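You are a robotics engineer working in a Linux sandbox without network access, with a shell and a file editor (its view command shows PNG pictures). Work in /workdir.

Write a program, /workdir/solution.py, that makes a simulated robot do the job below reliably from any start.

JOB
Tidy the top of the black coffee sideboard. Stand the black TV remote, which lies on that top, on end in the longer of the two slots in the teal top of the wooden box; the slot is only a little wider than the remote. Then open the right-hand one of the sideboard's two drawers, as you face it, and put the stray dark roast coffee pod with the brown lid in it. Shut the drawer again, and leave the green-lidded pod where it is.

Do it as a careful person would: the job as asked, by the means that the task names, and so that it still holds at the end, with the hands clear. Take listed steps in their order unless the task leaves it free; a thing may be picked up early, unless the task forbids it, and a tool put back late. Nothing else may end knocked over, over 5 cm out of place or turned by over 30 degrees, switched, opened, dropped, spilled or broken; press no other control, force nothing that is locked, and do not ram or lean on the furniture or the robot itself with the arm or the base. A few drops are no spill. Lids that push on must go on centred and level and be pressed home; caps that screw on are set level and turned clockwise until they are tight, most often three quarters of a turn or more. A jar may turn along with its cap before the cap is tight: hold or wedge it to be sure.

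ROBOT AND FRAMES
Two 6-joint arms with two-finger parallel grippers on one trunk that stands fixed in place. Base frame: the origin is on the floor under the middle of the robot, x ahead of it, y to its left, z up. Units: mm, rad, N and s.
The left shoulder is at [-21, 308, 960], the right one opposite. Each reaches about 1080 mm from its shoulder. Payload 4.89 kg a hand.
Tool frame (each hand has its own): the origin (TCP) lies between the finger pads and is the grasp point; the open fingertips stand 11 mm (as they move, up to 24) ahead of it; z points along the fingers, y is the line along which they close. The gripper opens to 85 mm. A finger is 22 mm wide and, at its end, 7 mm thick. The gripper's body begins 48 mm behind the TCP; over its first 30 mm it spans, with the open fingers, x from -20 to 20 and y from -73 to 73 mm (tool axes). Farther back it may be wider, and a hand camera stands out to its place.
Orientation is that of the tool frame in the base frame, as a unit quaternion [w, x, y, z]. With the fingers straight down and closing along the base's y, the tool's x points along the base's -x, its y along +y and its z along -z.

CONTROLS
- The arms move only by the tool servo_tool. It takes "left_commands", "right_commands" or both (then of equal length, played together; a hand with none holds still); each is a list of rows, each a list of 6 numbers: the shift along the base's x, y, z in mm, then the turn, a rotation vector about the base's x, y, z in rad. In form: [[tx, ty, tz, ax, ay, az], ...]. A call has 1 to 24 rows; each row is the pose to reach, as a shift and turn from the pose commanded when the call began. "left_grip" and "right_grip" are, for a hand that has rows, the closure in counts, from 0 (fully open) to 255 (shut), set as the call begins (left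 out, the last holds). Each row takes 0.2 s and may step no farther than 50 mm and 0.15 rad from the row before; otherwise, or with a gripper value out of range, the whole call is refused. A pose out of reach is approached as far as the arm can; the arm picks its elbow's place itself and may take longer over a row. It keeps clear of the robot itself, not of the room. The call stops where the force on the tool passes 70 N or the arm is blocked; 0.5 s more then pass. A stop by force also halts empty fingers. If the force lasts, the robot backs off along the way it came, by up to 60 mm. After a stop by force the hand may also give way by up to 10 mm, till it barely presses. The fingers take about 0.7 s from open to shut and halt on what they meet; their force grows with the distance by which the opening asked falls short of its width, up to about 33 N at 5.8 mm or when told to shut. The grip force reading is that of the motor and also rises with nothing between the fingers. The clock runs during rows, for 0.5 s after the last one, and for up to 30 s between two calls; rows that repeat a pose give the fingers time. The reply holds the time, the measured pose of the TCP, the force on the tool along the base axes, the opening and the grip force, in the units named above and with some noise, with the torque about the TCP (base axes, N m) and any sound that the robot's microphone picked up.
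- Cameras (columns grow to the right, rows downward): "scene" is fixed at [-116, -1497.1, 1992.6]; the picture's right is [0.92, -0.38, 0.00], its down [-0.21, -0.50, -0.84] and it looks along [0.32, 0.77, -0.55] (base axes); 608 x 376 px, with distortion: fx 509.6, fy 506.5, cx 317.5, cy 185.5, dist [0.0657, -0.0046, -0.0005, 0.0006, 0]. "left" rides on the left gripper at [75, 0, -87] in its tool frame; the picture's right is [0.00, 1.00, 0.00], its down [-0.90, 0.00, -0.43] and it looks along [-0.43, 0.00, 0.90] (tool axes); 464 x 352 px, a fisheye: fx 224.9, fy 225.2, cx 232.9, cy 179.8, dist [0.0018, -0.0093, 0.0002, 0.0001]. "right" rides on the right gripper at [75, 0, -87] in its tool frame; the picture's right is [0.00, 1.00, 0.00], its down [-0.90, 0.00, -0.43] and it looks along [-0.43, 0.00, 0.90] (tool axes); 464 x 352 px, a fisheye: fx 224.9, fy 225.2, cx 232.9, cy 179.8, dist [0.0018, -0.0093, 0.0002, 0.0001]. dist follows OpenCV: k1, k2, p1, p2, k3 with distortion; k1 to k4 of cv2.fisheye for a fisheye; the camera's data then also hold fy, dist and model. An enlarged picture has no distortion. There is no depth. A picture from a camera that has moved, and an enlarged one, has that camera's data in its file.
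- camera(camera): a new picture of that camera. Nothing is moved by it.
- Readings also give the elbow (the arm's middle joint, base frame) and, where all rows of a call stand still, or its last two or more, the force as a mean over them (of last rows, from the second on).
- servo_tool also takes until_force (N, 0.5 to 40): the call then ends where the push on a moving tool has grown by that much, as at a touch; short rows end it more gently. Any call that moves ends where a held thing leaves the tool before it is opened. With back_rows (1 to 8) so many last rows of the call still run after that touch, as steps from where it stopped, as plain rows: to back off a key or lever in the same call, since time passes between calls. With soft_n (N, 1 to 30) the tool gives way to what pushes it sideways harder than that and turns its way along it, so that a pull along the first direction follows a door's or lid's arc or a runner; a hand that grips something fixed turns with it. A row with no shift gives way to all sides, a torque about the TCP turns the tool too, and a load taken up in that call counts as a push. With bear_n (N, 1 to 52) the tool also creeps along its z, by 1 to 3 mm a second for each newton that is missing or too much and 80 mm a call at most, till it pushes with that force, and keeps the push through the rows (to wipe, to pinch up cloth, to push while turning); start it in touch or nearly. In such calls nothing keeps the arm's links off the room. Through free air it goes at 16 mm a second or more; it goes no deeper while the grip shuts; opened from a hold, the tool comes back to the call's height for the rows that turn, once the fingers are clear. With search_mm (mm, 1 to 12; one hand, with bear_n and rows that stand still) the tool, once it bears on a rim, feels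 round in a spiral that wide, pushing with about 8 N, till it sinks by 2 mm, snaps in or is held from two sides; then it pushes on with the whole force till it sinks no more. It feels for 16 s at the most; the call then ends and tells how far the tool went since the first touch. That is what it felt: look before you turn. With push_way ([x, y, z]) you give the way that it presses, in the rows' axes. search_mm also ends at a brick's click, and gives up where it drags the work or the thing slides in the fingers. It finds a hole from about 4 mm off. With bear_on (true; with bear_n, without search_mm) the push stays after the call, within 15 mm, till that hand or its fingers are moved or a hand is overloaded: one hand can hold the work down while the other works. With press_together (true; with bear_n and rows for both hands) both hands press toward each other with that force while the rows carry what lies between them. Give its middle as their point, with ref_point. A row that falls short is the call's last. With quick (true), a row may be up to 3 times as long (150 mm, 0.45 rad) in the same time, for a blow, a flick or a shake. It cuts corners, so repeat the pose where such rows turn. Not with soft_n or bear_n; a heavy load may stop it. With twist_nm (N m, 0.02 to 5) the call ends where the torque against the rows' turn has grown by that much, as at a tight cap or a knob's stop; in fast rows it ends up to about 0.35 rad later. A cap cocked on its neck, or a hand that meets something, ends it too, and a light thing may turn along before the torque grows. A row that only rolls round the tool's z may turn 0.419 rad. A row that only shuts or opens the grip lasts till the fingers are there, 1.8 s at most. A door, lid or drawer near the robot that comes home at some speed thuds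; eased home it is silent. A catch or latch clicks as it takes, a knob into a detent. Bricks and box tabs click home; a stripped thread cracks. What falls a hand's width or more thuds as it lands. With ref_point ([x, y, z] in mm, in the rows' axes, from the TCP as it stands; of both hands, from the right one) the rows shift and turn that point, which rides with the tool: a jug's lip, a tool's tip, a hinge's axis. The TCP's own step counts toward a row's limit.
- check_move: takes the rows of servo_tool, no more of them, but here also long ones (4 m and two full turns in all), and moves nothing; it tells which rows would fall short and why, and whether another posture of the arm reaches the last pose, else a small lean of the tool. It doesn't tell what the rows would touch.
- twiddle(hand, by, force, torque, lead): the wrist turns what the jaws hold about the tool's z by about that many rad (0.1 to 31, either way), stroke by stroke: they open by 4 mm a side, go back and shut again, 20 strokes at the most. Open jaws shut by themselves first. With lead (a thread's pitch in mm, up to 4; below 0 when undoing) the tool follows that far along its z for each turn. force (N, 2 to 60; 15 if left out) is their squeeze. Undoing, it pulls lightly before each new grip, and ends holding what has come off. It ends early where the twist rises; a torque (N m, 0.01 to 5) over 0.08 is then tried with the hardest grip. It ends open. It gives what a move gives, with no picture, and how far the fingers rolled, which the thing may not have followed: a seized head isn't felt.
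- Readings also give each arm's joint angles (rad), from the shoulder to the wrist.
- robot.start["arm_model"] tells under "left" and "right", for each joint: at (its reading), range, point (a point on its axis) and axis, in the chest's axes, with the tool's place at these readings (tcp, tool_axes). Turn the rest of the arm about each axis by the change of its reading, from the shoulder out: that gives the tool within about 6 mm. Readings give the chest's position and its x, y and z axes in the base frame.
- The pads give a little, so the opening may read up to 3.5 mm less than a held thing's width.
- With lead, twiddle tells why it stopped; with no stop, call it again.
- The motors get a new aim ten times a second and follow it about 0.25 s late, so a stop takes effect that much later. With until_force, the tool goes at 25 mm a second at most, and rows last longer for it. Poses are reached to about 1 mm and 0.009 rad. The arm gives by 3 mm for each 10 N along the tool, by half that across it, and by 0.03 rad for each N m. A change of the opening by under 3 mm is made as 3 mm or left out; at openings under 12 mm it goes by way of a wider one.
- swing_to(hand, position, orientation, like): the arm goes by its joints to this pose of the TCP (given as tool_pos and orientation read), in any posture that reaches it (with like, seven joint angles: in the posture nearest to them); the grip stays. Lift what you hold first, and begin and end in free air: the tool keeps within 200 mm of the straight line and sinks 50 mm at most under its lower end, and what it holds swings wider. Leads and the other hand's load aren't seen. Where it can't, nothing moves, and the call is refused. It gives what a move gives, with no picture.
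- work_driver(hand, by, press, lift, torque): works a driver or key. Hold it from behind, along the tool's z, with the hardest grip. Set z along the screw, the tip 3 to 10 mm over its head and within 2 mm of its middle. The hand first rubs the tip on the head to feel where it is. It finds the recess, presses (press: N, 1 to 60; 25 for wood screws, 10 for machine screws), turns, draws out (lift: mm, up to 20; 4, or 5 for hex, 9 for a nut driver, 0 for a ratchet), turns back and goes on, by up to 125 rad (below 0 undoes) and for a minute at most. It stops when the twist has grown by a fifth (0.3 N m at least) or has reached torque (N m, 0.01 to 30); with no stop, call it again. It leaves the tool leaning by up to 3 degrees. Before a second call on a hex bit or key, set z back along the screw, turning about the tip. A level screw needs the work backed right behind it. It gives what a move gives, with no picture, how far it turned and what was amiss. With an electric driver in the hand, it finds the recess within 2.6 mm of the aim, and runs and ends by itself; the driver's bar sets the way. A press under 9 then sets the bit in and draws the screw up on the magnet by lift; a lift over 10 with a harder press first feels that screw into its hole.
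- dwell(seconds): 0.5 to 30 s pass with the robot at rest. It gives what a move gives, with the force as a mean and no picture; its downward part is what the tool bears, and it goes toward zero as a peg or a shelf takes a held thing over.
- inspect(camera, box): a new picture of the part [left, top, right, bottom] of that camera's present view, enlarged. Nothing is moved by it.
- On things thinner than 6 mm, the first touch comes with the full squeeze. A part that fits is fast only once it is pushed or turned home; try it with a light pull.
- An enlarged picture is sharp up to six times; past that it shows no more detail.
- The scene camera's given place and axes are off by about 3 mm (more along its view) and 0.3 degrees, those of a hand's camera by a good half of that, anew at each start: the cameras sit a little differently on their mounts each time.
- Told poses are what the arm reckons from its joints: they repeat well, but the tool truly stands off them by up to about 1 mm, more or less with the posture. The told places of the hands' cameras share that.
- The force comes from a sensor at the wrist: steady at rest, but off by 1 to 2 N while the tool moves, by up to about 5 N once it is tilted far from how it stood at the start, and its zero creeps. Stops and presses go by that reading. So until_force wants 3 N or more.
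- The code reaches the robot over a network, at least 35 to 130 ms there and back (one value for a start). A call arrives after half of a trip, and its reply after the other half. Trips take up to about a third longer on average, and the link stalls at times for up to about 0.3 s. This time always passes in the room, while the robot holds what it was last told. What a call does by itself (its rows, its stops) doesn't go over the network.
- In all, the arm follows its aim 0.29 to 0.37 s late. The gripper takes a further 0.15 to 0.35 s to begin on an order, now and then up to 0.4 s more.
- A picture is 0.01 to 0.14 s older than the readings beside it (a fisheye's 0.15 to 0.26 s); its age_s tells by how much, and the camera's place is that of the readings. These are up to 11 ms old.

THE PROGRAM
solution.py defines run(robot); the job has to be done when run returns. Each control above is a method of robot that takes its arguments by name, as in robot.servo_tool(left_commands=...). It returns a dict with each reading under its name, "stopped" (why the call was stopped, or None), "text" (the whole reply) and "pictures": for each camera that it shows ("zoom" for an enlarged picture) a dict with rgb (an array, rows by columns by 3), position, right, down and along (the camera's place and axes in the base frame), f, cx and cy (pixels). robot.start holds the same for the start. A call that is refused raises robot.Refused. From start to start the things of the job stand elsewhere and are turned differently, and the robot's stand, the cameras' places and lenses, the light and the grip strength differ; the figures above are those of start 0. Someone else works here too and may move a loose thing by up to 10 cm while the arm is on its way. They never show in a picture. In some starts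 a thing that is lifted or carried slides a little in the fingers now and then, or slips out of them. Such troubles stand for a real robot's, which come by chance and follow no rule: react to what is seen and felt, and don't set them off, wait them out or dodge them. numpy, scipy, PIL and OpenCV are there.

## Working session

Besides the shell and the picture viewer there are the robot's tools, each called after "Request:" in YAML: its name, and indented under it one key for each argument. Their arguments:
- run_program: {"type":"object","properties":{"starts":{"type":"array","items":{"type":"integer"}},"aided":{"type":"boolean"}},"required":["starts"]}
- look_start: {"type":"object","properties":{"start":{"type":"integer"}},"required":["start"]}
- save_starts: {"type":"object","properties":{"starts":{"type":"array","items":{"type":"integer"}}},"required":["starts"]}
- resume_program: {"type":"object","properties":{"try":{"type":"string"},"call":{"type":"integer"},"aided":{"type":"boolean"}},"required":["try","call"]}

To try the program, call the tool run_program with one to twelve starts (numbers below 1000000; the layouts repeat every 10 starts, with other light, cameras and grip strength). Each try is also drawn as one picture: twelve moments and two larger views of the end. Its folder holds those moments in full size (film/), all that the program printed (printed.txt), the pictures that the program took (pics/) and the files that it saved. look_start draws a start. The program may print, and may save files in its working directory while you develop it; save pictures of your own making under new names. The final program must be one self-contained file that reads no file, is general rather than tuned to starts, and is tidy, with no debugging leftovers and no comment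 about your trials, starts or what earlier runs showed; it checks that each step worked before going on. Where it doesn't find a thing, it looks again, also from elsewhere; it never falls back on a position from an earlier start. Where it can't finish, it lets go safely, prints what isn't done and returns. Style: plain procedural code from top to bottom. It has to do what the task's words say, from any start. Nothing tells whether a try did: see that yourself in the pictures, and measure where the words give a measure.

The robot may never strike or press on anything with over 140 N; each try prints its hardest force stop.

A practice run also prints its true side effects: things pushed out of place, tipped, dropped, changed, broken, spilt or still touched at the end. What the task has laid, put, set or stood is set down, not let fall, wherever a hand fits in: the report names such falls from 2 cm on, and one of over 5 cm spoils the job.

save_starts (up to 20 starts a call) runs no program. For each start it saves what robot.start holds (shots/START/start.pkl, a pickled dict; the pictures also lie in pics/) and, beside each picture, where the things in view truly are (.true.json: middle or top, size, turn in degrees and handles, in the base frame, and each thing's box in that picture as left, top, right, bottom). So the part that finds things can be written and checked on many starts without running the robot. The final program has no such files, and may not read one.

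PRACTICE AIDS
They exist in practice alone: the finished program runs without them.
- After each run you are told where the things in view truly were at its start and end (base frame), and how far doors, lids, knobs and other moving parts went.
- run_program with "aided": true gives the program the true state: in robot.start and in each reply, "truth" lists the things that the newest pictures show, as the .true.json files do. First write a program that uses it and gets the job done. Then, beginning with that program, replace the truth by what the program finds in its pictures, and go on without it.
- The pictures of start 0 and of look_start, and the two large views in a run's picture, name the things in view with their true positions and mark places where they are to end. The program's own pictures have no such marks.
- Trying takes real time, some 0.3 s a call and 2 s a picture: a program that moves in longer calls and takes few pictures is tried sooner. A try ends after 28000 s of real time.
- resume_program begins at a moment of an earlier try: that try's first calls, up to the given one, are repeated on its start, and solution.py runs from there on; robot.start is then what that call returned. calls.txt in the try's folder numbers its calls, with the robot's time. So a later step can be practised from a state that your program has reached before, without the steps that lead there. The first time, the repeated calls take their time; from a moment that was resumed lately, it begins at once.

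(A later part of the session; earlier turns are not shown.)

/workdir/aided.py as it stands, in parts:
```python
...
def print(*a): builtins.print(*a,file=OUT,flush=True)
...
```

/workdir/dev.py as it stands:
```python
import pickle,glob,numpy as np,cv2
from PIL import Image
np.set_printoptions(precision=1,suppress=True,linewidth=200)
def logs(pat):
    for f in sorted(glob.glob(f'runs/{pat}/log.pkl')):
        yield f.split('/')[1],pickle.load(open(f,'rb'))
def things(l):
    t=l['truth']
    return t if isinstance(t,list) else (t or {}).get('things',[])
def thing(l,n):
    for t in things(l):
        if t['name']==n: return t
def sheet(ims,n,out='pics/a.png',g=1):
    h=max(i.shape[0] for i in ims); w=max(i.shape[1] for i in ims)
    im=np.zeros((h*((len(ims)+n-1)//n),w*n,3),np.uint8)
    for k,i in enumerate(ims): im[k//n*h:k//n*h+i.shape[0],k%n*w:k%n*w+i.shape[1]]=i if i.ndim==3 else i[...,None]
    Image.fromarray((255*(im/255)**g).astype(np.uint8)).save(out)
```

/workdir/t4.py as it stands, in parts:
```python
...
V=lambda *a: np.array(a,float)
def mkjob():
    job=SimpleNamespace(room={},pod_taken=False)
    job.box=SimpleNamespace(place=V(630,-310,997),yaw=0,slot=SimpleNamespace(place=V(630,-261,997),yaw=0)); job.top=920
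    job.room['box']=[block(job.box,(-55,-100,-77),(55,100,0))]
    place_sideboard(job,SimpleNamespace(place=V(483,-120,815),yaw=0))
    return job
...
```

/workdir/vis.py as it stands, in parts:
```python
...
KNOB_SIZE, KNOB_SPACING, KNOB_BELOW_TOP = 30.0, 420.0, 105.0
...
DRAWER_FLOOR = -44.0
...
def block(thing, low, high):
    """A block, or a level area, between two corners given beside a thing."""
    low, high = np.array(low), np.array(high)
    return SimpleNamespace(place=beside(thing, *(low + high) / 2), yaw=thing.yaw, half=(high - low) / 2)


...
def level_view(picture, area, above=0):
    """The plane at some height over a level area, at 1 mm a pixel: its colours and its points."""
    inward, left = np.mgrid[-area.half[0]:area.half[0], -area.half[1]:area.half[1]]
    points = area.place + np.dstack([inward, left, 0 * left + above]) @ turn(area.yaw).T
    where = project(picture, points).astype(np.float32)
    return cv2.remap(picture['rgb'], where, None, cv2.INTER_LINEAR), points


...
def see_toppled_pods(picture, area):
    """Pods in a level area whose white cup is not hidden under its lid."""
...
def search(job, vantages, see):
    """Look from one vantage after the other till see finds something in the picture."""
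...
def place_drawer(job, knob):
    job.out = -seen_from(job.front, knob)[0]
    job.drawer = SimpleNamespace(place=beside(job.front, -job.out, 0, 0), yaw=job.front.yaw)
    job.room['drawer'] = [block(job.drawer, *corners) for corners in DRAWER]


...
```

Request:
run_program:
  starts: [0,1,2,3,4,5,6,7]
  aided: true

```text
start 0: the program ran to its end; ended at 190 s after 124 calls; force stops 0; side effects: none; picture: runs/008_start0/film.png
truly, at the start (base frame, mm): tv remote middle [861.0, -319.0, 928.0], turned -23.0 degrees; coffee pod drawer middle [645.0, -120.0, 802.0], slid to 0.0 (shut 0.0, open 288.0); dark roast coffee pod middle [534.0, -159.0, 941.0], turned -82.0 degrees; cup size dial middle [575.0, -72.0, 1137.0], turned to 0.0 degrees (shut 0.0, open 100.0); brew button middle [588.0, 15.0, 1114.0], slid to -0.0 (shut 0.0, open 2.0); shape sorter middle [630.0, -310.0, 958.0], turned 90.0 degrees; brewer lid middle [683.0, -30.0, 1200.0], turned to -0.0 degrees (shut 0.0, open 80.0); pod coffee brewer middle [710.0, 32.0, 1050.0], turned -90.0 degrees; brewer water tank middle [765.0, 115.0, 1042.0], turned -90.0 degrees; frother button middle [570.0, 310.0, 941.0], slid to -0.0 (shut 0.0, open 2.0)
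truly, at the end (base frame, mm): tv remote middle [631.0, -263.0, 1012.0], turned 90.0 degrees; coffee pod drawer middle [645.0, -120.0, 802.0], slid to 0.0 (shut 0.0, open 288.0); dark roast coffee pod middle [560.0, -120.0, 792.0], turned -27.0 degrees; volume down button middle [622.0, -263.0, 1027.0], slid to -0.0 (shut 0.0, open 2.0); cup size dial middle [575.0, -72.0, 1137.0], turned to 0.0 degrees (shut 0.0, open 100.0); brew button middle [588.0, 15.0, 1114.0], slid to -0.0 (shut 0.0, open 2.0); volume up button middle [622.0, -263.0, 997.0], slid to -0.0 (shut 0.0, open 2.0); shape sorter middle [630.0, -310.0, 958.0], turned 90.0 degrees; frother button middle [570.0, 310.0, 941.0], slid to -0.0 (shut 0.0, open 2.0); brewer lid middle [683.0, -30.0, 1200.0], turned to -0.0 degrees (shut 0.0, open 80.0); milk frother base middle [630.0, 310.0, 943.0], turned -90.0 degrees; brewer water tank middle [765.0, 115.0, 1042.0], turned -90.0 degrees; decaf coffee pod middle [570.0, 470.0, 941.0], turned -90.0 degrees; pod coffee brewer middle [710.0, 32.0, 1050.0], turned -90.0 degrees
truly, parts that move: coffee pod drawer slides from 0 (shut) to 288 (open) mm: 0 at the start, 0 to 202.6 on the way, 0 at the end; cup size dial turns from 0 (shut) to 100 (open) degrees: 0 at the start, 0 to 0 on the way, 0 at the end; brew button slides from 0 (shut) to 2 (open) mm: -0 at the start, -0 to -0 on the way, -0 at the end; brewer lid turns from 0 (shut) to 80 (open) degrees: -0 at the start, -0 to -0 on the way, -0 at the end; frother button slides from 0 (shut) to 2 (open) mm: -0 at the start, -0 to -0 on the way, -0 at the end; volume down button slides from 0 (shut) to 2 (open) mm: -0 at the start, -0 to -0 on the way, -0 at the end; volume up button slides from 0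 (shut) to 2 (open) mm: -0 at the start, -0 to -0 on the way, -0 at the end; remote power button slides from 0 (shut) to 2 (open) mm: -0 at the start, -0 to -0 on the way, -0 at the end
44 stand the re slip

start 1: the program ran to its end; ended at 161 s after 100 calls; force stops 0; side effects: none; picture: runs/008_start1/film.png
truly, at the start (base frame, mm): tv remote middle [820.0, -315.0, 928.0], turned -132.0 degrees; coffee pod drawer middle [645.0, -120.0, 802.0], slid to 0.0 (shut 0.0, open 288.0); dark roast coffee pod middle [550.0, -157.0, 941.0], turned 59.0 degrees; brew button middle [588.0, 15.0, 1114.0], slid to -0.0 (shut 0.0, open 2.0); cup size dial middle [575.0, -72.0, 1137.0], turned to 0.0 degrees (shut 0.0, open 100.0); brewer lid middle [683.0, -30.0, 1200.0], turned to -0.0 degrees (shut 0.0, open 80.0); shape sorter middle [630.0, -310.0, 958.0], turned 90.0 degrees; pod coffee brewer middle [710.0, 32.0, 1050.0], turned -90.0 degrees; brewer water tank middle [765.0, 115.0, 1042.0], turned -90.0 degrees; frother button middle [570.0, 310.0, 941.0], slid to -0.0 (shut 0.0, open 2.0)
truly, at the end (base frame, mm): tv remote middle [629.0, -263.0, 1012.0], turned -90.0 degrees; coffee pod drawer middle [645.0, -120.0, 802.0], slid to 0.0 (shut 0.0, open 288.0); dark roast coffee pod middle [556.0, -120.0, 794.0], turned 131.0 degrees; remote power button middle [619.0, -263.0, 1067.0], slid to -0.0 (shut 0.0, open 2.0); volume up button middle [619.0, -263.0, 1027.0], slid to -0.0 (shut 0.0, open 2.0); cup size dial middle [575.0, -72.0, 1137.0], turned to 0.0 degrees (shut 0.0, open 100.0); brew button middle [588.0, 15.0, 1114.0], slid to -0.0 (shut 0.0, open 2.0); volume down button middle [619.0, -263.0, 997.0], slid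 to -0.0 (shut 0.0, open 2.0); shape sorter middle [630.0, -310.0, 958.0], turned 90.0 degrees; frother button middle [570.0, 310.0, 941.0], slid to -0.0 (shut 0.0, open 2.0); brewer lid middle [683.0, -30.0, 1200.0], turned to -0.0 degrees (shut 0.0, open 80.0); milk frother base middle [630.0, 310.0, 943.0], turned -90.0 degrees; brewer water tank middle [765.0, 115.0, 1042.0], turned -90.0 degrees; decaf coffee pod middle [570.0, 470.0, 941.0], turned -90.0 degrees; pod coffee brewer middle [710.0, 32.0, 1050.0], turned -90.0 degrees
truly, parts that move: coffee pod drawer slides from 0 (shut) to 288 (open) mm: 0 at the start, 0 to 201.7 on the way, 0 at the end; brew button slides from 0 (shut) to 2 (open) mm: -0 at the start, -0 to -0 on the way, -0 at the end; cup size dial turns from 0 (shut) to 100 (open) degrees: 0 at the start, 0 to 0 on the way, 0 at the end; brewer lid turns from 0 (shut) to 80 (open) degrees: -0 at the start, -0 to -0 on the way, -0 at the end; frother button slides from 0 (shut) to 2 (open) mm: -0 at the start, -0 to -0 on the way, -0 at the end; volume down button slides from 0 (shut) to 2 (open) mm: -0 at the start, -0 to -0 on the way, -0 at the end; volume up button slides from 0 (shut) to 2 (open) mm: -0 at the start, -0 to -0 on the way, -0 at the end; remote power button slides from 0 (shut) to 2 (open) mm: -0 at the start, -0 to -0 on the way, -0 at the end

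start 2: the program ran to its end; ended at 184 s after 107 calls; force stops 0; side effects: none; picture: runs/008_start2/film.png
truly, at the start (base frame, mm): tv remote middle [848.0, -202.0, 928.0], turned 109.0 degrees; coffee pod drawer middle [645.0, -120.0, 802.0], slid to 0.0 (shut 0.0, open 288.0); dark roast coffee pod middle [547.0, -162.0, 941.0], turned 154.0 degrees; brew button middle [588.0, 15.0, 1114.0], slid to -0.0 (shut 0.0, open 2.0); cup size dial middle [575.0, -72.0, 1137.0], turned to 0.0 degrees (shut 0.0, open 100.0); shape sorter middle [630.0, -310.0, 958.0], turned 90.0 degrees; brewer lid middle [683.0, -30.0, 1200.0], turned to -0.0 degrees (shut 0.0, open 80.0); pod coffee brewer middle [710.0, 32.0, 1050.0], turned -90.0 degrees; remote power button middle [796.0, -220.0, 938.0], slid to -0.0 (shut 0.0, open 2.0); brewer water tank middle [765.0, 115.0, 1042.0], turned -90.0 degrees; frother button middle [570.0, 310.0, 941.0], slid to -0.0 (shut 0.0, open 2.0)
truly, at the end (base frame, mm): tv remote middle [633.0, -264.0, 1012.0], turned -91.0 degrees; coffee pod drawer middle [645.0, -120.0, 802.0], slid to 0.0 (shut 0.0, open 288.0); dark roast coffee pod middle [559.0, -120.0, 792.0], turned -130.0 degrees; remote power button middle [624.0, -264.0, 1067.0], slid to -0.0 (shut 0.0, open 2.0); volume up button middle [624.0, -264.0, 1027.0], slid to -0.0 (shut 0.0, open 2.0); cup size dial middle [575.0, -72.0, 1137.0], turned to 0.0 degrees (shut 0.0, open 100.0); brew button middle [588.0, 15.0, 1114.0], slid to -0.0 (shut 0.0, open 2.0); volume down button middle [624.0, -264.0, 997.0], slid to -0.0 (shut 0.0, open 2.0); shape sorter middle [630.0, -310.0, 958.0], turned 90.0 degrees; frother button middle [570.0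, 310.0, 941.0], slid to -0.0 (shut 0.0, open 2.0); brewer lid middle [683.0, -30.0, 1200.0], turned to -0.0 degrees (shut 0.0, open 80.0); milk frother base middle [630.0, 310.0, 943.0], turned -90.0 degrees; brewer water tank middle [765.0, 115.0, 1042.0], turned -90.0 degrees; decaf coffee pod middle [570.0, 470.0, 941.0], turned -90.0 degrees; pod coffee brewer middle [710.0, 32.0, 1050.0], turned -90.0 degrees
truly, parts that move: coffee pod drawer slides from 0 (shut) to 288 (open) mm: 0 at the start, 0 to 201.7 on the way, 0 at the end; brew button slides from 0 (shut) to 2 (open) mm: -0 at the start, -0 to -0 on the way, -0 at the end; cup size dial turns from 0 (shut) to 100 (open) degrees: 0 at the start, 0 to 0 on the way, 0 at the end; brewer lid turns from 0 (shut) to 80 (open) degrees: -0 at the start, -0 to -0 on the way, -0 at the end; remote power button slides from 0 (shut) to 2 (open) mm: -0 at the start, -0 to -0 on the way, -0 at the end; frother button slides from 0 (shut) to 2 (open) mm: -0 at the start, -0 to -0 on the way, -0 at the end; volume up button slides from 0 (shut) to 2 (open) mm: -0 at the start, -0 to -0 on the way, -0 at the end; volume down button slides from 0 (shut) to 2 (open) mm: -0 at the start, -0 to -0 on the way, -0 at the end

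start 3: the program ran to its end; ended at 154 s after 100 calls; force stops 0; side effects: none; picture: runs/008_start3/film.png
truly, at the start (base frame, mm): tv remote middle [831.0, -317.0, 928.0], turned -176.0 degrees; coffee pod drawer middle [645.0, -120.0, 802.0], slid to 0.0 (shut 0.0, open 288.0); dark roast coffee pod middle [550.0, -200.0, 941.0], turned -90.0 degrees; cup size dial middle [575.0, -72.0, 1137.0], turned to 0.0 degrees (shut 0.0, open 100.0); brew button middle [588.0, 15.0, 1114.0], slid to -0.0 (shut 0.0, open 2.0); shape sorter middle [630.0, -310.0, 958.0], turned 90.0 degrees; brewer lid middle [683.0, -30.0, 1200.0], turned to -0.0 degrees (shut 0.0, open 80.0); pod coffee brewer middle [710.0, 32.0, 1050.0], turned -90.0 degrees; brewer water tank middle [765.0, 115.0, 1042.0], turned -90.0 degrees; frother button middle [570.0, 310.0, 941.0], slid to -0.0 (shut 0.0, open 2.0)
truly, at the end (base frame, mm): tv remote middle [630.0, -263.0, 1012.0], turned -90.0 degrees; coffee pod drawer middle [645.0, -120.0, 802.0], slid to -0.0 (shut 0.0, open 288.0); dark roast coffee pod middle [563.0, -121.0, 792.0], turned -31.0 degrees; remote power button middle [621.0, -263.0, 1067.0], slid to -0.0 (shut 0.0, open 2.0); volume up button middle [621.0, -263.0, 1027.0], slid to -0.0 (shut 0.0, open 2.0); cup size dial middle [575.0, -72.0, 1137.0], turned to 0.0 degrees (shut 0.0, open 100.0); brew button middle [588.0, 15.0, 1114.0], slid to -0.0 (shut 0.0, open 2.0); volume down button middle [621.0, -263.0, 997.0], slid to -0.0 (shut 0.0, open 2.0); shape sorter middle [630.0, -310.0, 958.0], turned 90.0 degrees; frother button middle [570.0, 310.0, 941.0], slid to -0.0 (shut 0.0, open 2.0); brewer lid middle [683.0, -30.0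, 1200.0], turned to -0.0 degrees (shut 0.0, open 80.0); milk frother base middle [630.0, 310.0, 943.0], turned -90.0 degrees; brewer water tank middle [765.0, 115.0, 1042.0], turned -90.0 degrees; decaf coffee pod middle [570.0, 470.0, 941.0], turned -90.0 degrees; pod coffee brewer middle [710.0, 32.0, 1050.0], turned -90.0 degrees
truly, parts that move: coffee pod drawer slides from 0 (shut) to 288 (open) mm: 0 at the start, 0 to 200 on the way, -0 at the end; cup size dial turns from 0 (shut) to 100 (open) degrees: 0 at the start, 0 to 0 on the way, 0 at the end; brew button slides from 0 (shut) to 2 (open) mm: -0 at the start, -0 to -0 on the way, -0 at the end; brewer lid turns from 0 (shut) to 80 (open) degrees: -0 at the start, -0 to -0 on the way, -0 at the end; frother button slides from 0 (shut) to 2 (open) mm: -0 at the start, -0 to -0 on the way, -0 at the end; volume down button slides from 0 (shut) to 2 (open) mm: -0 at the start, -0 to -0 on the way, -0 at the end; volume up button slides from 0 (shut) to 2 (open) mm: -0 at the start, -0 to -0 on the way, -0 at the end; remote power button slides from 0 (shut) to 2 (open) mm: -0 at the start, -0 to -0 on the way, -0 at the end

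start 4: the program ran to its end; ended at 281 s after 190 calls; force stops 0; side effects: pod tipped; dark roast coffee pod was let fall 4 cm into its place; picture: runs/008_start4/film.png
truly, at the start (base frame, mm): tv remote middle [804.0, -231.0, 928.0], turned 133.0 degrees; coffee pod drawer middle [645.0, -120.0, 802.0], slid to 0.0 (shut 0.0, open 288.0); dark roast coffee pod middle [565.0, -161.0, 941.0], turned 59.0 degrees; brew button middle [588.0, 15.0, 1114.0], slid to -0.0 (shut 0.0, open 2.0); cup size dial middle [575.0, -72.0, 1137.0], turned to 0.0 degrees (shut 0.0, open 100.0); brewer lid middle [683.0, -30.0, 1200.0], turned to -0.0 degrees (shut 0.0, open 80.0); shape sorter middle [630.0, -310.0, 958.0], turned 90.0 degrees; pod coffee brewer middle [710.0, 32.0, 1050.0], turned -90.0 degrees; remote power button middle [764.0, -268.0, 938.0], slid to -0.0 (shut 0.0, open 2.0); brewer water tank middle [765.0, 115.0, 1042.0], turned -90.0 degrees; frother button middle [570.0, 310.0, 941.0], slid to -0.0 (shut 0.0, open 2.0)
truly, at the end (base frame, mm): tv remote middle [627.0, -263.0, 1012.0], turned -90.0 degrees; coffee pod drawer middle [645.0, -120.0, 802.0], slid to 0.0 (shut 0.0, open 288.0); dark roast coffee pod middle [585.0, -82.0, 790.0], turned -160.0 degrees; remote power button middle [618.0, -263.0, 1067.0], slid to -0.0 (shut 0.0, open 2.0); volume up button middle [618.0, -263.0, 1027.0], slid to -0.0 (shut 0.0, open 2.0); cup size dial middle [575.0, -72.0, 1137.0], turned to 0.0 degrees (shut 0.0, open 100.0); volume down button middle [618.0, -263.0, 997.0], slid to -0.0 (shut 0.0, open 2.0); brew button middle [588.0, 15.0, 1114.0], slid to -0.0 (shut 0.0, open 2.0); shape sorter middle [630.0, -310.0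, 958.0], turned 90.0 degrees; frother button middle [570.0, 310.0, 941.0], slid to -0.0 (shut 0.0, open 2.0); brewer lid middle [683.0, -30.0, 1200.0], turned to -0.0 degrees (shut 0.0, open 80.0); milk frother base middle [630.0, 310.0, 943.0], turned -90.0 degrees; brewer water tank middle [765.0, 115.0, 1042.0], turned -90.0 degrees; decaf coffee pod middle [570.0, 470.0, 941.0], turned -90.0 degrees; pod coffee brewer middle [710.0, 32.0, 1050.0], turned -90.0 degrees
truly, parts that move: coffee pod drawer slides from 0 (shut) to 288 (open) mm: 0 at the start, 0 to 201.3 on the way, 0 at the end; brew button slides from 0 (shut) to 2 (open) mm: -0 at the start, -0 to -0 on the way, -0 at the end; cup size dial turns from 0 (shut) to 100 (open) degrees: 0 at the start, 0 to 0 on the way, 0 at the end; brewer lid turns from 0 (shut) to 80 (open) degrees: -0 at the start, -0 to -0 on the way, -0 at the end; remote power button slides from 0 (shut) to 2 (open) mm: -0 at the start, -0 to -0 on the way, -0 at the end; frother button slides from 0 (shut) to 2 (open) mm: -0 at the start, -0 to -0 on the way, -0 at the end; volume up button slides from 0 (shut) to 2 (open) mm: -0 at the start, -0 to -0 on the way, -0 at the end; volume down button slides from 0 (shut) to 2 (open) mm: -0 at the start, -0 to -0 on the way, -0 at the end
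131 put the pod  Trouble('it did not r
149 put the pod  Trouble('t
161 put the pod  Trouble('t
173 put the pod  Trouble('t
185 put the pod  Trouble('t
197 put the pod  Trouble('t
209 put the pod  Trouble('t
221 put the pod  Trouble('t
232 put the pod  Trouble('t
244 put the pod  Trouble('t
Not done: put the pod in the drawer (there is no room for the hand).

start 5: the program ran to its end; ended at 289 s after 221 calls; force stops 0; side effects: none; picture: runs/008_start5/film.png
truly, at the start (base frame, mm): tv remote middle [799.0, -231.0, 928.0], turned 54.0 degrees; coffee pod drawer middle [645.0, -120.0, 802.0], slid to 0.0 (shut 0.0, open 288.0); dark roast coffee pod middle [550.0, -200.0, 941.0], turned -90.0 degrees; brew button middle [588.0, 15.0, 1114.0], slid to -0.0 (shut 0.0, open 2.0); cup size dial middle [575.0, -72.0, 1137.0], turned to 0.0 degrees (shut 0.0, open 100.0); brewer lid middle [683.0, -30.0, 1200.0], turned to -0.0 degrees (shut 0.0, open 80.0); pod coffee brewer middle [710.0, 32.0, 1050.0], turned -90.0 degrees; brewer water tank middle [765.0, 115.0, 1042.0], turned -90.0 degrees; shape sorter middle [630.0, -310.0, 958.0], turned 90.0 degrees; frother button middle [570.0, 310.0, 941.0], slid to -0.0 (shut 0.0, open 2.0); milk frother base middle [630.0, 310.0, 943.0], turned -90.0 degrees
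truly, at the end (base frame, mm): tv remote middle [628.0, -265.0, 1012.0], turned -90.0 degrees; coffee pod drawer middle [645.0, -120.0, 802.0], slid to 0.0 (shut 0.0, open 288.0); dark roast coffee pod middle [578.0, -133.0, 792.0], turned 172.0 degrees; remote power button middle [618.0, -265.0, 1067.0], slid to -0.0 (shut 0.0, open 2.0); volume up button middle [618.0, -265.0, 1027.0], slid to -0.0 (shut 0.0, open 2.0); cup size dial middle [575.0, -72.0, 1137.0], turned to 0.0 degrees (shut 0.0, open 100.0); volume down button middle [618.0, -265.0, 997.0], slid to -0.0 (shut 0.0, open 2.0); brew button middle [588.0, 15.0, 1114.0], slid to -0.0 (shut 0.0, open 2.0); shape sorter middle [630.0, -310.0, 958.0], turned 90.0 degrees; frother button middle [570.0, 310.0, 941.0], slid to -0.0 (shut 0.0, open 2.0); brewer lid middle [683.0, -30.0, 1200.0], turned to -0.0 degrees (shut 0.0, open 80.0); milk frother base middle [630.0, 310.0, 943.0], turned -90.0 degrees; brewer water tank middle [765.0, 115.0, 1042.0], turned -90.0 degrees; decaf coffee pod middle [570.0, 470.0, 941.0], turned -90.0 degrees; pod coffee brewer middle [710.0, 32.0, 1050.0], turned -90.0 degrees
truly, parts that move: coffee pod drawer slides from 0 (shut) to 288 (open) mm: 0 at the start, 0 to 199.2 on the way, 0 at the end; brew button slides from 0 (shut) to 2 (open) mm: -0 at the start, -0 to -0 on the way, -0 at the end; cup size dial turns from 0 (shut) to 100 (open) degrees: 0 at the start, 0 to 0 on the way, 0 at the end; brewer lid turns from 0 (shut) to 80 (open) degrees: -0 at the start, -0 to -0 on the way, -0 at the end; frother button slides from 0 (shut) to 2 (open) mm: -0 at the start, -0 to -0 on the way, -0 at the end; remote power button slides from 0 (shut) to 2 (open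) mm: -0 at the start, -0 to -0 on the way, -0 at the end; volume up button slides from 0 (shut) to 2 (open) mm: -0 at the start, -0 to -0 on the way, -0 at the end; volume down button slides from 0 (shut) to 2 (open) mm: -0 at the start, -0 to -0 on the way, -0 at the end
115 put the pod  Trouble('the
151 put the pod  Trouble('t
162 put the pod  Trouble('t
179 put the pod  Trouble('t
193 put the pod  Trouble('t
201 put the pod  Trouble('t
218 put the pod  Trouble('t
232 put the pod  Trouble('t
245 put the pod  Trouble('t
259 put the pod  Trouble('t
Not done: put the pod in the drawer (there is no room for the hand).

start 6: the program ran to its end; ended at 161 s after 100 calls; force stops 0; side effects: none; picture: runs/008_start6/film.png
truly, at the start (base frame, mm): tv remote middle [823.0, -243.0, 928.0], turned -70.0 degrees; long sorter hole top [630.0, -261.0, 926.0], turned 90.0 degrees; coffee pod drawer middle [645.0, -120.0, 802.0], slid to 0.0 (shut 0.0, open 288.0); dark roast coffee pod middle [572.0, -165.0, 941.0], turned -117.0 degrees; cup size dial middle [575.0, -72.0, 1137.0], turned to 0.0 degrees (shut 0.0, open 100.0); brew button middle [588.0, 15.0, 1114.0], slid to -0.0 (shut 0.0, open 2.0); brewer lid middle [683.0, -30.0, 1200.0], turned to -0.0 degrees (shut 0.0, open 80.0); shape sorter middle [630.0, -310.0, 958.0], turned 90.0 degrees; pod coffee brewer middle [710.0, 32.0, 1050.0], turned -90.0 degrees; brewer water tank middle [765.0, 115.0, 1042.0], turned -90.0 degrees
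truly, at the end (base frame, mm): tv remote middle [632.0, -264.0, 1012.0], turned -90.0 degrees; long sorter hole top [630.0, -261.0, 926.0], turned 90.0 degrees; coffee pod drawer middle [645.0, -120.0, 802.0], slid to -0.0 (shut 0.0, open 288.0); dark roast coffee pod middle [561.0, -121.0, 792.0], turned -42.0 degrees; remote power button middle [623.0, -264.0, 1067.0], slid to -0.0 (shut 0.0, open 2.0); volume up button middle [623.0, -264.0, 1027.0], slid to -0.0 (shut 0.0, open 2.0); cup size dial middle [575.0, -72.0, 1137.0], turned to 0.0 degrees (shut 0.0, open 100.0); brew button middle [588.0, 15.0, 1114.0], slid to -0.0 (shut 0.0, open 2.0); volume down button middle [623.0, -264.0, 997.0], slid to -0.0 (shut 0.0, open 2.0); shape sorter middle [630.0, -310.0, 958.0], turned 90.0 degrees; frother button middle [570.0, 310.0, 941.0], slid to -0.0 (shut 0.0, open 2.0); brewer lid middle [683.0, -30.0, 1200.0], turned to -0.0 degrees (shut 0.0, open 80.0); milk frother base middle [630.0, 310.0, 943.0], turned -90.0 degrees; brewer water tank middle [765.0, 115.0, 1042.0], turned -90.0 degrees; decaf coffee pod middle [570.0, 470.0, 941.0], turned -90.0 degrees; pod coffee brewer middle [710.0, 32.0, 1050.0], turned -90.0 degrees
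truly, parts that move: coffee pod drawer slides from 0 (shut) to 288 (open) mm: 0 at the start, 0 to 199.7 on the way, -0 at the end; cup size dial turns from 0 (shut) to 100 (open) degrees: 0 at the start, 0 to 0 on the way, 0 at the end; brew button slides from 0 (shut) to 2 (open) mm: -0 at the start, -0 to -0 on the way, -0 at the end; brewer lid turns from 0 (shut) to 80 (open) degrees: -0 at the start, -0 to -0 on the way, -0 at the end; frother button slides from 0 (shut) to 2 (open) mm: -0 at the start, -0 to -0 on the way, -0 at the end; volume down button slides from 0 (shut) to 2 (open) mm: -0 at the start, -0 to -0 on the way, -0 at the end; volume up button slides from 0 (shut) to 2 (open) mm: -0 at the start, -0 to -0 on the way, -0 at the end; remote power button slides from 0 (shut) to 2 (open) mm: -0 at the start, -0 to -0 on the way, -0 at the end

start 7: the program ran to its end; ended at 159 s after 100 calls; force stops 0; side effects: none; picture: runs/008_start7/film.png
truly, at the start (base frame, mm): tv remote middle [808.0, -303.0, 928.0], turned 27.0 degrees; coffee pod drawer middle [645.0, -120.0, 802.0], slid to 0.0 (shut 0.0, open 288.0); dark roast coffee pod middle [526.0, -173.0, 941.0], turned -89.0 degrees; brew button middle [588.0, 15.0, 1114.0], slid to -0.0 (shut 0.0, open 2.0); cup size dial middle [575.0, -72.0, 1137.0], turned to 0.0 degrees (shut 0.0, open 100.0); brewer lid middle [683.0, -30.0, 1200.0], turned to -0.0 degrees (shut 0.0, open 80.0); shape sorter middle [630.0, -310.0, 958.0], turned 90.0 degrees; pod coffee brewer middle [710.0, 32.0, 1050.0], turned -90.0 degrees; brewer water tank middle [765.0, 115.0, 1042.0], turned -90.0 degrees; remote power button middle [783.0, -254.0, 938.0], slid to -0.0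 (shut 0.0, open 2.0); volume up button middle [801.0, -290.0, 938.0], slid to -0.0 (shut 0.0, open 2.0); volume down button middle [815.0, -316.0, 938.0], slid to -0.0 (shut 0.0, open 2.0); frother button middle [570.0, 310.0, 941.0], slid to -0.0 (shut 0.0, open 2.0); milk frother base middle [630.0, 310.0, 943.0], turned -90.0 degrees
truly, at the end (base frame, mm): tv remote middle [626.0, -264.0, 1012.0], turned -90.0 degrees; coffee pod drawer middle [645.0, -120.0, 802.0], slid to -0.0 (shut 0.0, open 288.0); dark roast coffee pod middle [562.0, -122.0, 792.0], turned -100.0 degrees; remote power button middle [617.0, -264.0, 1067.0], slid to -0.0 (shut 0.0, open 2.0); volume up button middle [617.0, -264.0, 1027.0], slid to -0.0 (shut 0.0, open 2.0); cup size dial middle [575.0, -72.0, 1137.0], turned to 0.0 degrees (shut 0.0, open 100.0); volume down button middle [617.0, -264.0, 997.0], slid to -0.0 (shut 0.0, open 2.0); brew button middle [588.0, 15.0, 1114.0], slid to -0.0 (shut 0.0, open 2.0); shape sorter middle [630.0, -310.0, 958.0], turned 90.0 degrees; frother button middle [570.0, 310.0, 941.0], slid to -0.0 (shut 0.0, open 2.0); brewer lid middle [683.0, -30.0, 1200.0], turned to -0.0 degrees (shut 0.0, open 80.0); milk frother base middle [630.0, 310.0, 943.0], turned -90.0 degrees; brewer water tank middle [765.0, 115.0, 1042.0], turned -90.0 degrees; decaf coffee pod middle [570.0, 470.0, 941.0], turned -90.0 degrees; pod coffee brewer middle [710.0, 32.0, 1050.0], turned -90.0 degrees
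truly, parts that move: coffee pod drawer slides from 0 (shut) to 288 (open) mm: 0 at the start, 0 to 198.1 on the way, -0 at the end; brew button slides from 0 (shut) to 2 (open) mm: -0 at the start, -0 to -0 on the way, -0 at the end; cup size dial turns from 0 (shut) to 100 (open) degrees: 0 at the start, 0 to 0 on the way, 0 at the end; brewer lid turns from 0 (shut) to 80 (open) degrees: -0 at the start, -0 to -0 on the way, -0 at the end; remote power button slides from 0 (shut) to 2 (open) mm: -0 at the start, -0 to -0 on the way, -0 at the end; volume up button slides from 0 (shut) to 2 (open) mm: -0 at the start, -0 to -0 on the way, -0 at the end; volume down button slides from 0 (shut) to 2 (open) mm: -0 at the start, -0 to -0 on the way, -0 at the end; frother button slides from 0 (shut) to 2 (open) mm: -0 at the start, -0 to -0 on the way, -0 at the end
```

```bash
cd /workdir; for s in 4 5 1; do echo == $s; awk '/STEP put the pod/{c++} c>=1' runs/008_start$s/out.txt | grep -v "grip (70" | sed 's/R\[[^ ]* [^ ]* [^ ]* //; s/stopped in row//' | cut -c1-150 | head -$([ $s = 1 ] && echo 16 || echo 30); done
```

```text
== 4
STEP put the pod in the drawer
102 look15 search<stow_pod<logged [416, -120, 1007, 0, 0] P[565, -161, 941]/59/0 D201
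105 look16 search<find_pod<g [507, -191, 1128, 0, 0] P[565, -161, 941]/59/0 D201
      find_pod ([563.2, -160.9, 922.6], True)
110 look17 hover_over<g<stow_pod [563, -161, 1058, 80, 10] P[565, -161, 941]/59/0 D201
115 look18 hover_over<g<stow_pod [565, -162, 997, 80, 10] P[565, -161, 941]/59/0 D201
      hover_over ([565.7, -163.8, 922.6], [565.7, -163.8, 967.6, 80.0, 10.0], 'clear', 12.0)
118   servo close_on {'until_force': 8} off [0.0, 0.2, 0.9, -0.0, -0.1] F [-0.1, 0.2, 0.5] w 70.3  []
      grip (42.0, 48.3, 37.4)
128   servo set_down {'until_force': 6} off [1.9, -0.2, 40.3, 0.1, 0.1] F [2.2, -0.5, 0.8] w 48.3  11 (right hand): the forc []
129   servo set_down {'until_force': 4} off [1.7, -0.2, 68.5, 0.1, -0.0] F [4.1, -0.3, 0.7] w 48.3  4 (right hand): the force []
131   servo set_down {'until_force': 4} off [1.7, -0.1, 68.4, -0.0, -0.4] F [4.9, -0.2, 0.5] w 48.3  4 (right hand): the force []
      set_down 53.4
TROUBLE Trouble('it did not reach the floor of the drawer')
134   servo let_go_safely {'until_force': 5} off [0.5, -0.3, 208.6, -0.0, 0.0] F [3.0, 0.0, 0.2] w 48.3  5 (right hand): the force []
STEP put the pod in the drawer
145 look19 search<stow_pod<logged [416, -120, 1008, 0, 0] P[383, -82, 790]/-160/80 D201
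148 look20 search<find_pod<g [507, -191, 1127, 0, 0] P[383, -82, 790]/-160/80 D201
      find_pod ([896.2, -332.3, 922.6], False)
TROUBLE Trouble('there is no room for the hand')
STEP put the pod in the drawer
157 look21 search<stow_pod<logged [416, -121, 1008, 0, 0] P[383, -82, 790]/-160/80 D201
160 look22 search<find_pod<g [507, -190, 1127, 0, 0] P[383, -82, 790]/-160/80 D201
      find_pod ([895.0, -330.2, 922.6], False)
TROUBLE Trouble('there is no room for the hand')
STEP put the pod in the drawer
169 look23 search<stow_pod<logged [417, -121, 1008, 0, 0] P[383, -82, 790]/-160/80 D201
172 look24 search<find_pod<g [507, -191, 1127, 0, 0] P[383, -82, 790]/-160/80 D201
      find_pod ([896.0, -335.3, 922.6], False)
TROUBLE Trouble('there is no room for the hand')
== 5
STEP put the pod in the drawer
97 look15 search<stow_pod<logged [426, -122, 1004, 0, 0] P[550, -200, 941]/-90/0 D199
100 look16 search<find_pod<g [515, -193, 1125, 0, 0] P[550, -200, 941]/-90/0 D199
      find_pod ([552.1, -203.5, 919.5], True)
104 look17 hover_over<g<stow_pod [552, -204, 1055, -50, 10] P[550, -200, 941]/-90/0 D199
106 look18 hover_over<g<stow_pod [550, -204, 994, -50, 10] P[550, -200, 941]/-90/0 D199
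      hover_over ([549.5, -203.0, 919.5], [549.5, -203.0, 964.5, -50.0, 10.0], 'clear', 23.5)
108   servo close_on {'until_force': 8} off [0.1, -0.5, 0.4, -0.1, -0.3] F [0.5, 0.2, -0.2] w 70.4  []
      grip (42.0, 46.8, 17.8)
TROUBLE Trouble('the hand fell short of its goal')
124   servo let_go_safely {'until_force': 5} off [-0.1, 0.4, 103.5, -0.1, -0.3] F [-0.8, 0.1, 2.0] w 46.3  8 (right hand): the force []
STEP put the pod in the drawer
134 look19 search<stow_pod<logged [426, -122, 1005, 0, 0] P[379, -133, 792]/172/0 D199
136 look20 search<find_pod<g [516, -193, 1124, 0, 0] P[379, -133, 792]/172/0 D199
139 look21 search<find_pod<g [485, -283, 1155, 0, 10] P[379, -133, 792]/172/0 D199
142 look22 search<find_pod<g [446, -63, 1134, 0, 10] P[379, -133, 792]/172/0 D199
147 look23 search<find_pod<g [686, -224, 1174, 0, 0] P[379, -133, 792]/172/0 D199
150 look24 search<find_pod<g [816, -264, 1155, 0, 0] P[379, -133, 792]/172/0 D199
      find_pod ([908.5, -381.4, 919.5], False)
TROUBLE Trouble('there is no room for the hand')
STEP put the pod in the drawer
158 look25 search<stow_pod<logged [426, -123, 1004, 0, 0] P[379, -133, 792]/172/0 D199
160 look26 search<find_pod<g [515, -193, 1125, 0, 0] P[379, -133, 792]/172/0 D199
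      find_pod ([898.7, -338.8, 919.5], False)
TROUBLE Trouble('there is no room for the hand')
STEP put the pod in the drawer
169 look27 search<stow_pod<logged [426, -122, 1005, 0, 0] P[379, -133, 792]/172/0 D199
172 look28 search<find_pod<g [516, -193, 1124, 0, 0] P[379, -133, 792]/172/0 D199
174 look29 search<find_pod<g [485, -283, 1154, 0, 10] P[379, -133, 792]/172/0 D199
178 look30 search<find_pod<g [446, -63, 1135, 0, 10] P[379, -133, 792]/172/0 D199
== 1
STEP put the pod in the drawer
91 look15 search<stow_pod<logged [417, -122, 1009, 0, 0] P[550, -157, 941]/59/0 D202
94 look16 search<find_pod<g [508, -192, 1129, 0, 0] P[550, -157, 941]/59/0 D202
      find_pod ([549.1, -158.8, 923.8], True)
100 look17 hover_over<g<stow_pod [549, -159, 1059, 90, 20] P[550, -157, 941]/59/0 D202
102 look18 hover_over<g<stow_pod [553, -160, 999, 90, 20] P[550, -157, 941]/59/0 D202
      hover_over ([551.7, -160.9, 923.8], [551.7, -160.9, 968.8, 90.0, 20.0], 'clear', 13.1)
104   servo close_on {'until_force': 8} off [0.3, 0.4, -0.2, 0.4, -0.0] F [0.9, 0.8, 1.6] w 70.7  []
      grip (42.0, 47.4, 18.5)
115   servo set_down {'until_force': 6} off [1.1, -0.3, 1.0, -0.4, -0.2] F [3.2, 2.1, 2.1] w 46.7  []
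119   servo set_down {'until_force': 4} off [1.1, -0.5, 16.8, 0.1, 0.2] F [3.7, 2.1, 1.4] w 46.7  16 (right hand): the forc []
120   servo set_down {'until_force': 4} off [1.1, -0.5, 16.8, 0.1, 0.2] F [3.6, 2.0, 1.4] w 46.7  4 (right hand): the force []
      set_down 1.8
130 look19 search<pod_in_drawer<g [418, -121, 1009, 0, 0] P[354, -120, 794]/131/9 D202
      pod_in_drawer True
STEP shut the drawer
```

```bash
cd /workdir; cat > t3.py <<'E'
from t4 import *
job=mkjob(); top=block(job.front, (5, -270, KNOB_BELOW_TOP), (444, 330, KNOB_BELOW_TOP))
n,L=next(logs('008_start4'))
place_drawer(job,V(282,-120,815)); floor = block(job.drawer, (35, -190, DRAWER_FLOOR), (job.out + 40, 190, DRAWER_FLOOR))
a=level_view(L[20]['pic'],top,24)[0]; b=level_view(L[19]['pic'],floor,42)[0]
print(list(see_toppled_pods(L[19]['pic'],floor)))
sheet([cv2.resize(a,None,fx=.8,fy=.8),cv2.resize(b,None,fx=1.3,fy=1.3)],2)
E
python3 t3.py
cat > t6.py <<'E'
import re,glob,sys,numpy as np
np.set_printoptions(precision=1,suppress=True,linewidth=200)
B=[];K=[];F=[];O=[]
for f in sorted(glob.glob('runs/%s/out.txt'%sys.argv[1])):
    t=open(f).read()
    b=eval(re.search(r'find_box (.*)',t)[1]); fr=eval(re.search(r'place_sideboard (.*)',t)[1]); k=[eval(x) for x in re.findall(r'find_knob (.*)',t)]
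    D=re.findall(r'find_knob.* D(-?\d+)',t)
    B.append([*(np.array(b[0])-[630,-261,997]),b[1],*(np.array(fr[0])-[483,-120,815])[:2],fr[1],*(np.array(k[0][0])-[483,-120,815])[:2],k[1][1],k[2][1]-(int(D[2]) if len(D)>2 else np.nan),k[-1][1]])
print('slot xyz yaw | pair xy yaw | knob xy | out2 outopen outshut');B=np.array(B);print(B);print(np.nanmean(B,0));print(np.nanstd(B,0))
E
python3 t6.py '00[78]_*'
```

```text
[namespace(place=array([381.3, -83.5, 771. ]), upright=False)]
slot xyz yaw | pair xy yaw | knob xy | out2 outopen outshut
[[-0.1 -2.5  2.9  0.  -1.6 -1.9 -0.3 -5.1 -1.2 -1.5 -1.5 -1.4]
 [-0.9 -2.3  1.2  0.1 -1.3 -1.6  0.3 -2.6 -1.4  0.3  0.1 -0.8]
 [-0.2 -2.5  3.6  0.3 -0.9 -0.6  0.6 -2.9 -1.2  1.9  1.3  1.6]
 [-0.1 -2.5  2.9  0.  -1.6 -1.9 -0.3 -5.1 -1.2 -1.4 -1.8 -1.3]
 [-1.3 -3.3  3.8  0.1 -1.  -3.2 -0.2 -5.5 -1.8 -0.9 -2.2 -1.9]
 [ 0.3 -2.2  4.4 -0.  -1.8 -1.6  0.  -4.3 -1.   0.1 -1.3  0.7]
 [ 1.  -1.7  1.6 -0.2  0.3 -2.2 -0.4 -0.9 -1.1  0.1  0.3  0.7]
 [-1.7 -1.8  2.6 -0.  -2.8 -0.9 -0.1 -6.  -0.6 -1.  -0.6 -0.7]
 [ 2.2 -4.  -0.5  0.   1.8 -2.5 -0.2  2.8 -3.1  0.4  0.9  0.8]
 [ 1.  -3.   5.2 -0.2  0.2 -2.5 -0.4 -3.9 -1.4 -0.3 -0.8 -0.2]
 [-2.2 -3.1  2.9 -0.1 -4.4 -3.2 -0.3 -6.  -2.3  0.1  0.3 -0.6]]
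[-0.2 -2.6  2.8 -0.  -1.2 -2.  -0.1 -3.6 -1.5 -0.2 -0.5 -0.3]
[1.2 0.6 1.5 0.1 1.6 0.8 0.3 2.5 0.7 0.9 1.1 1. ]
```

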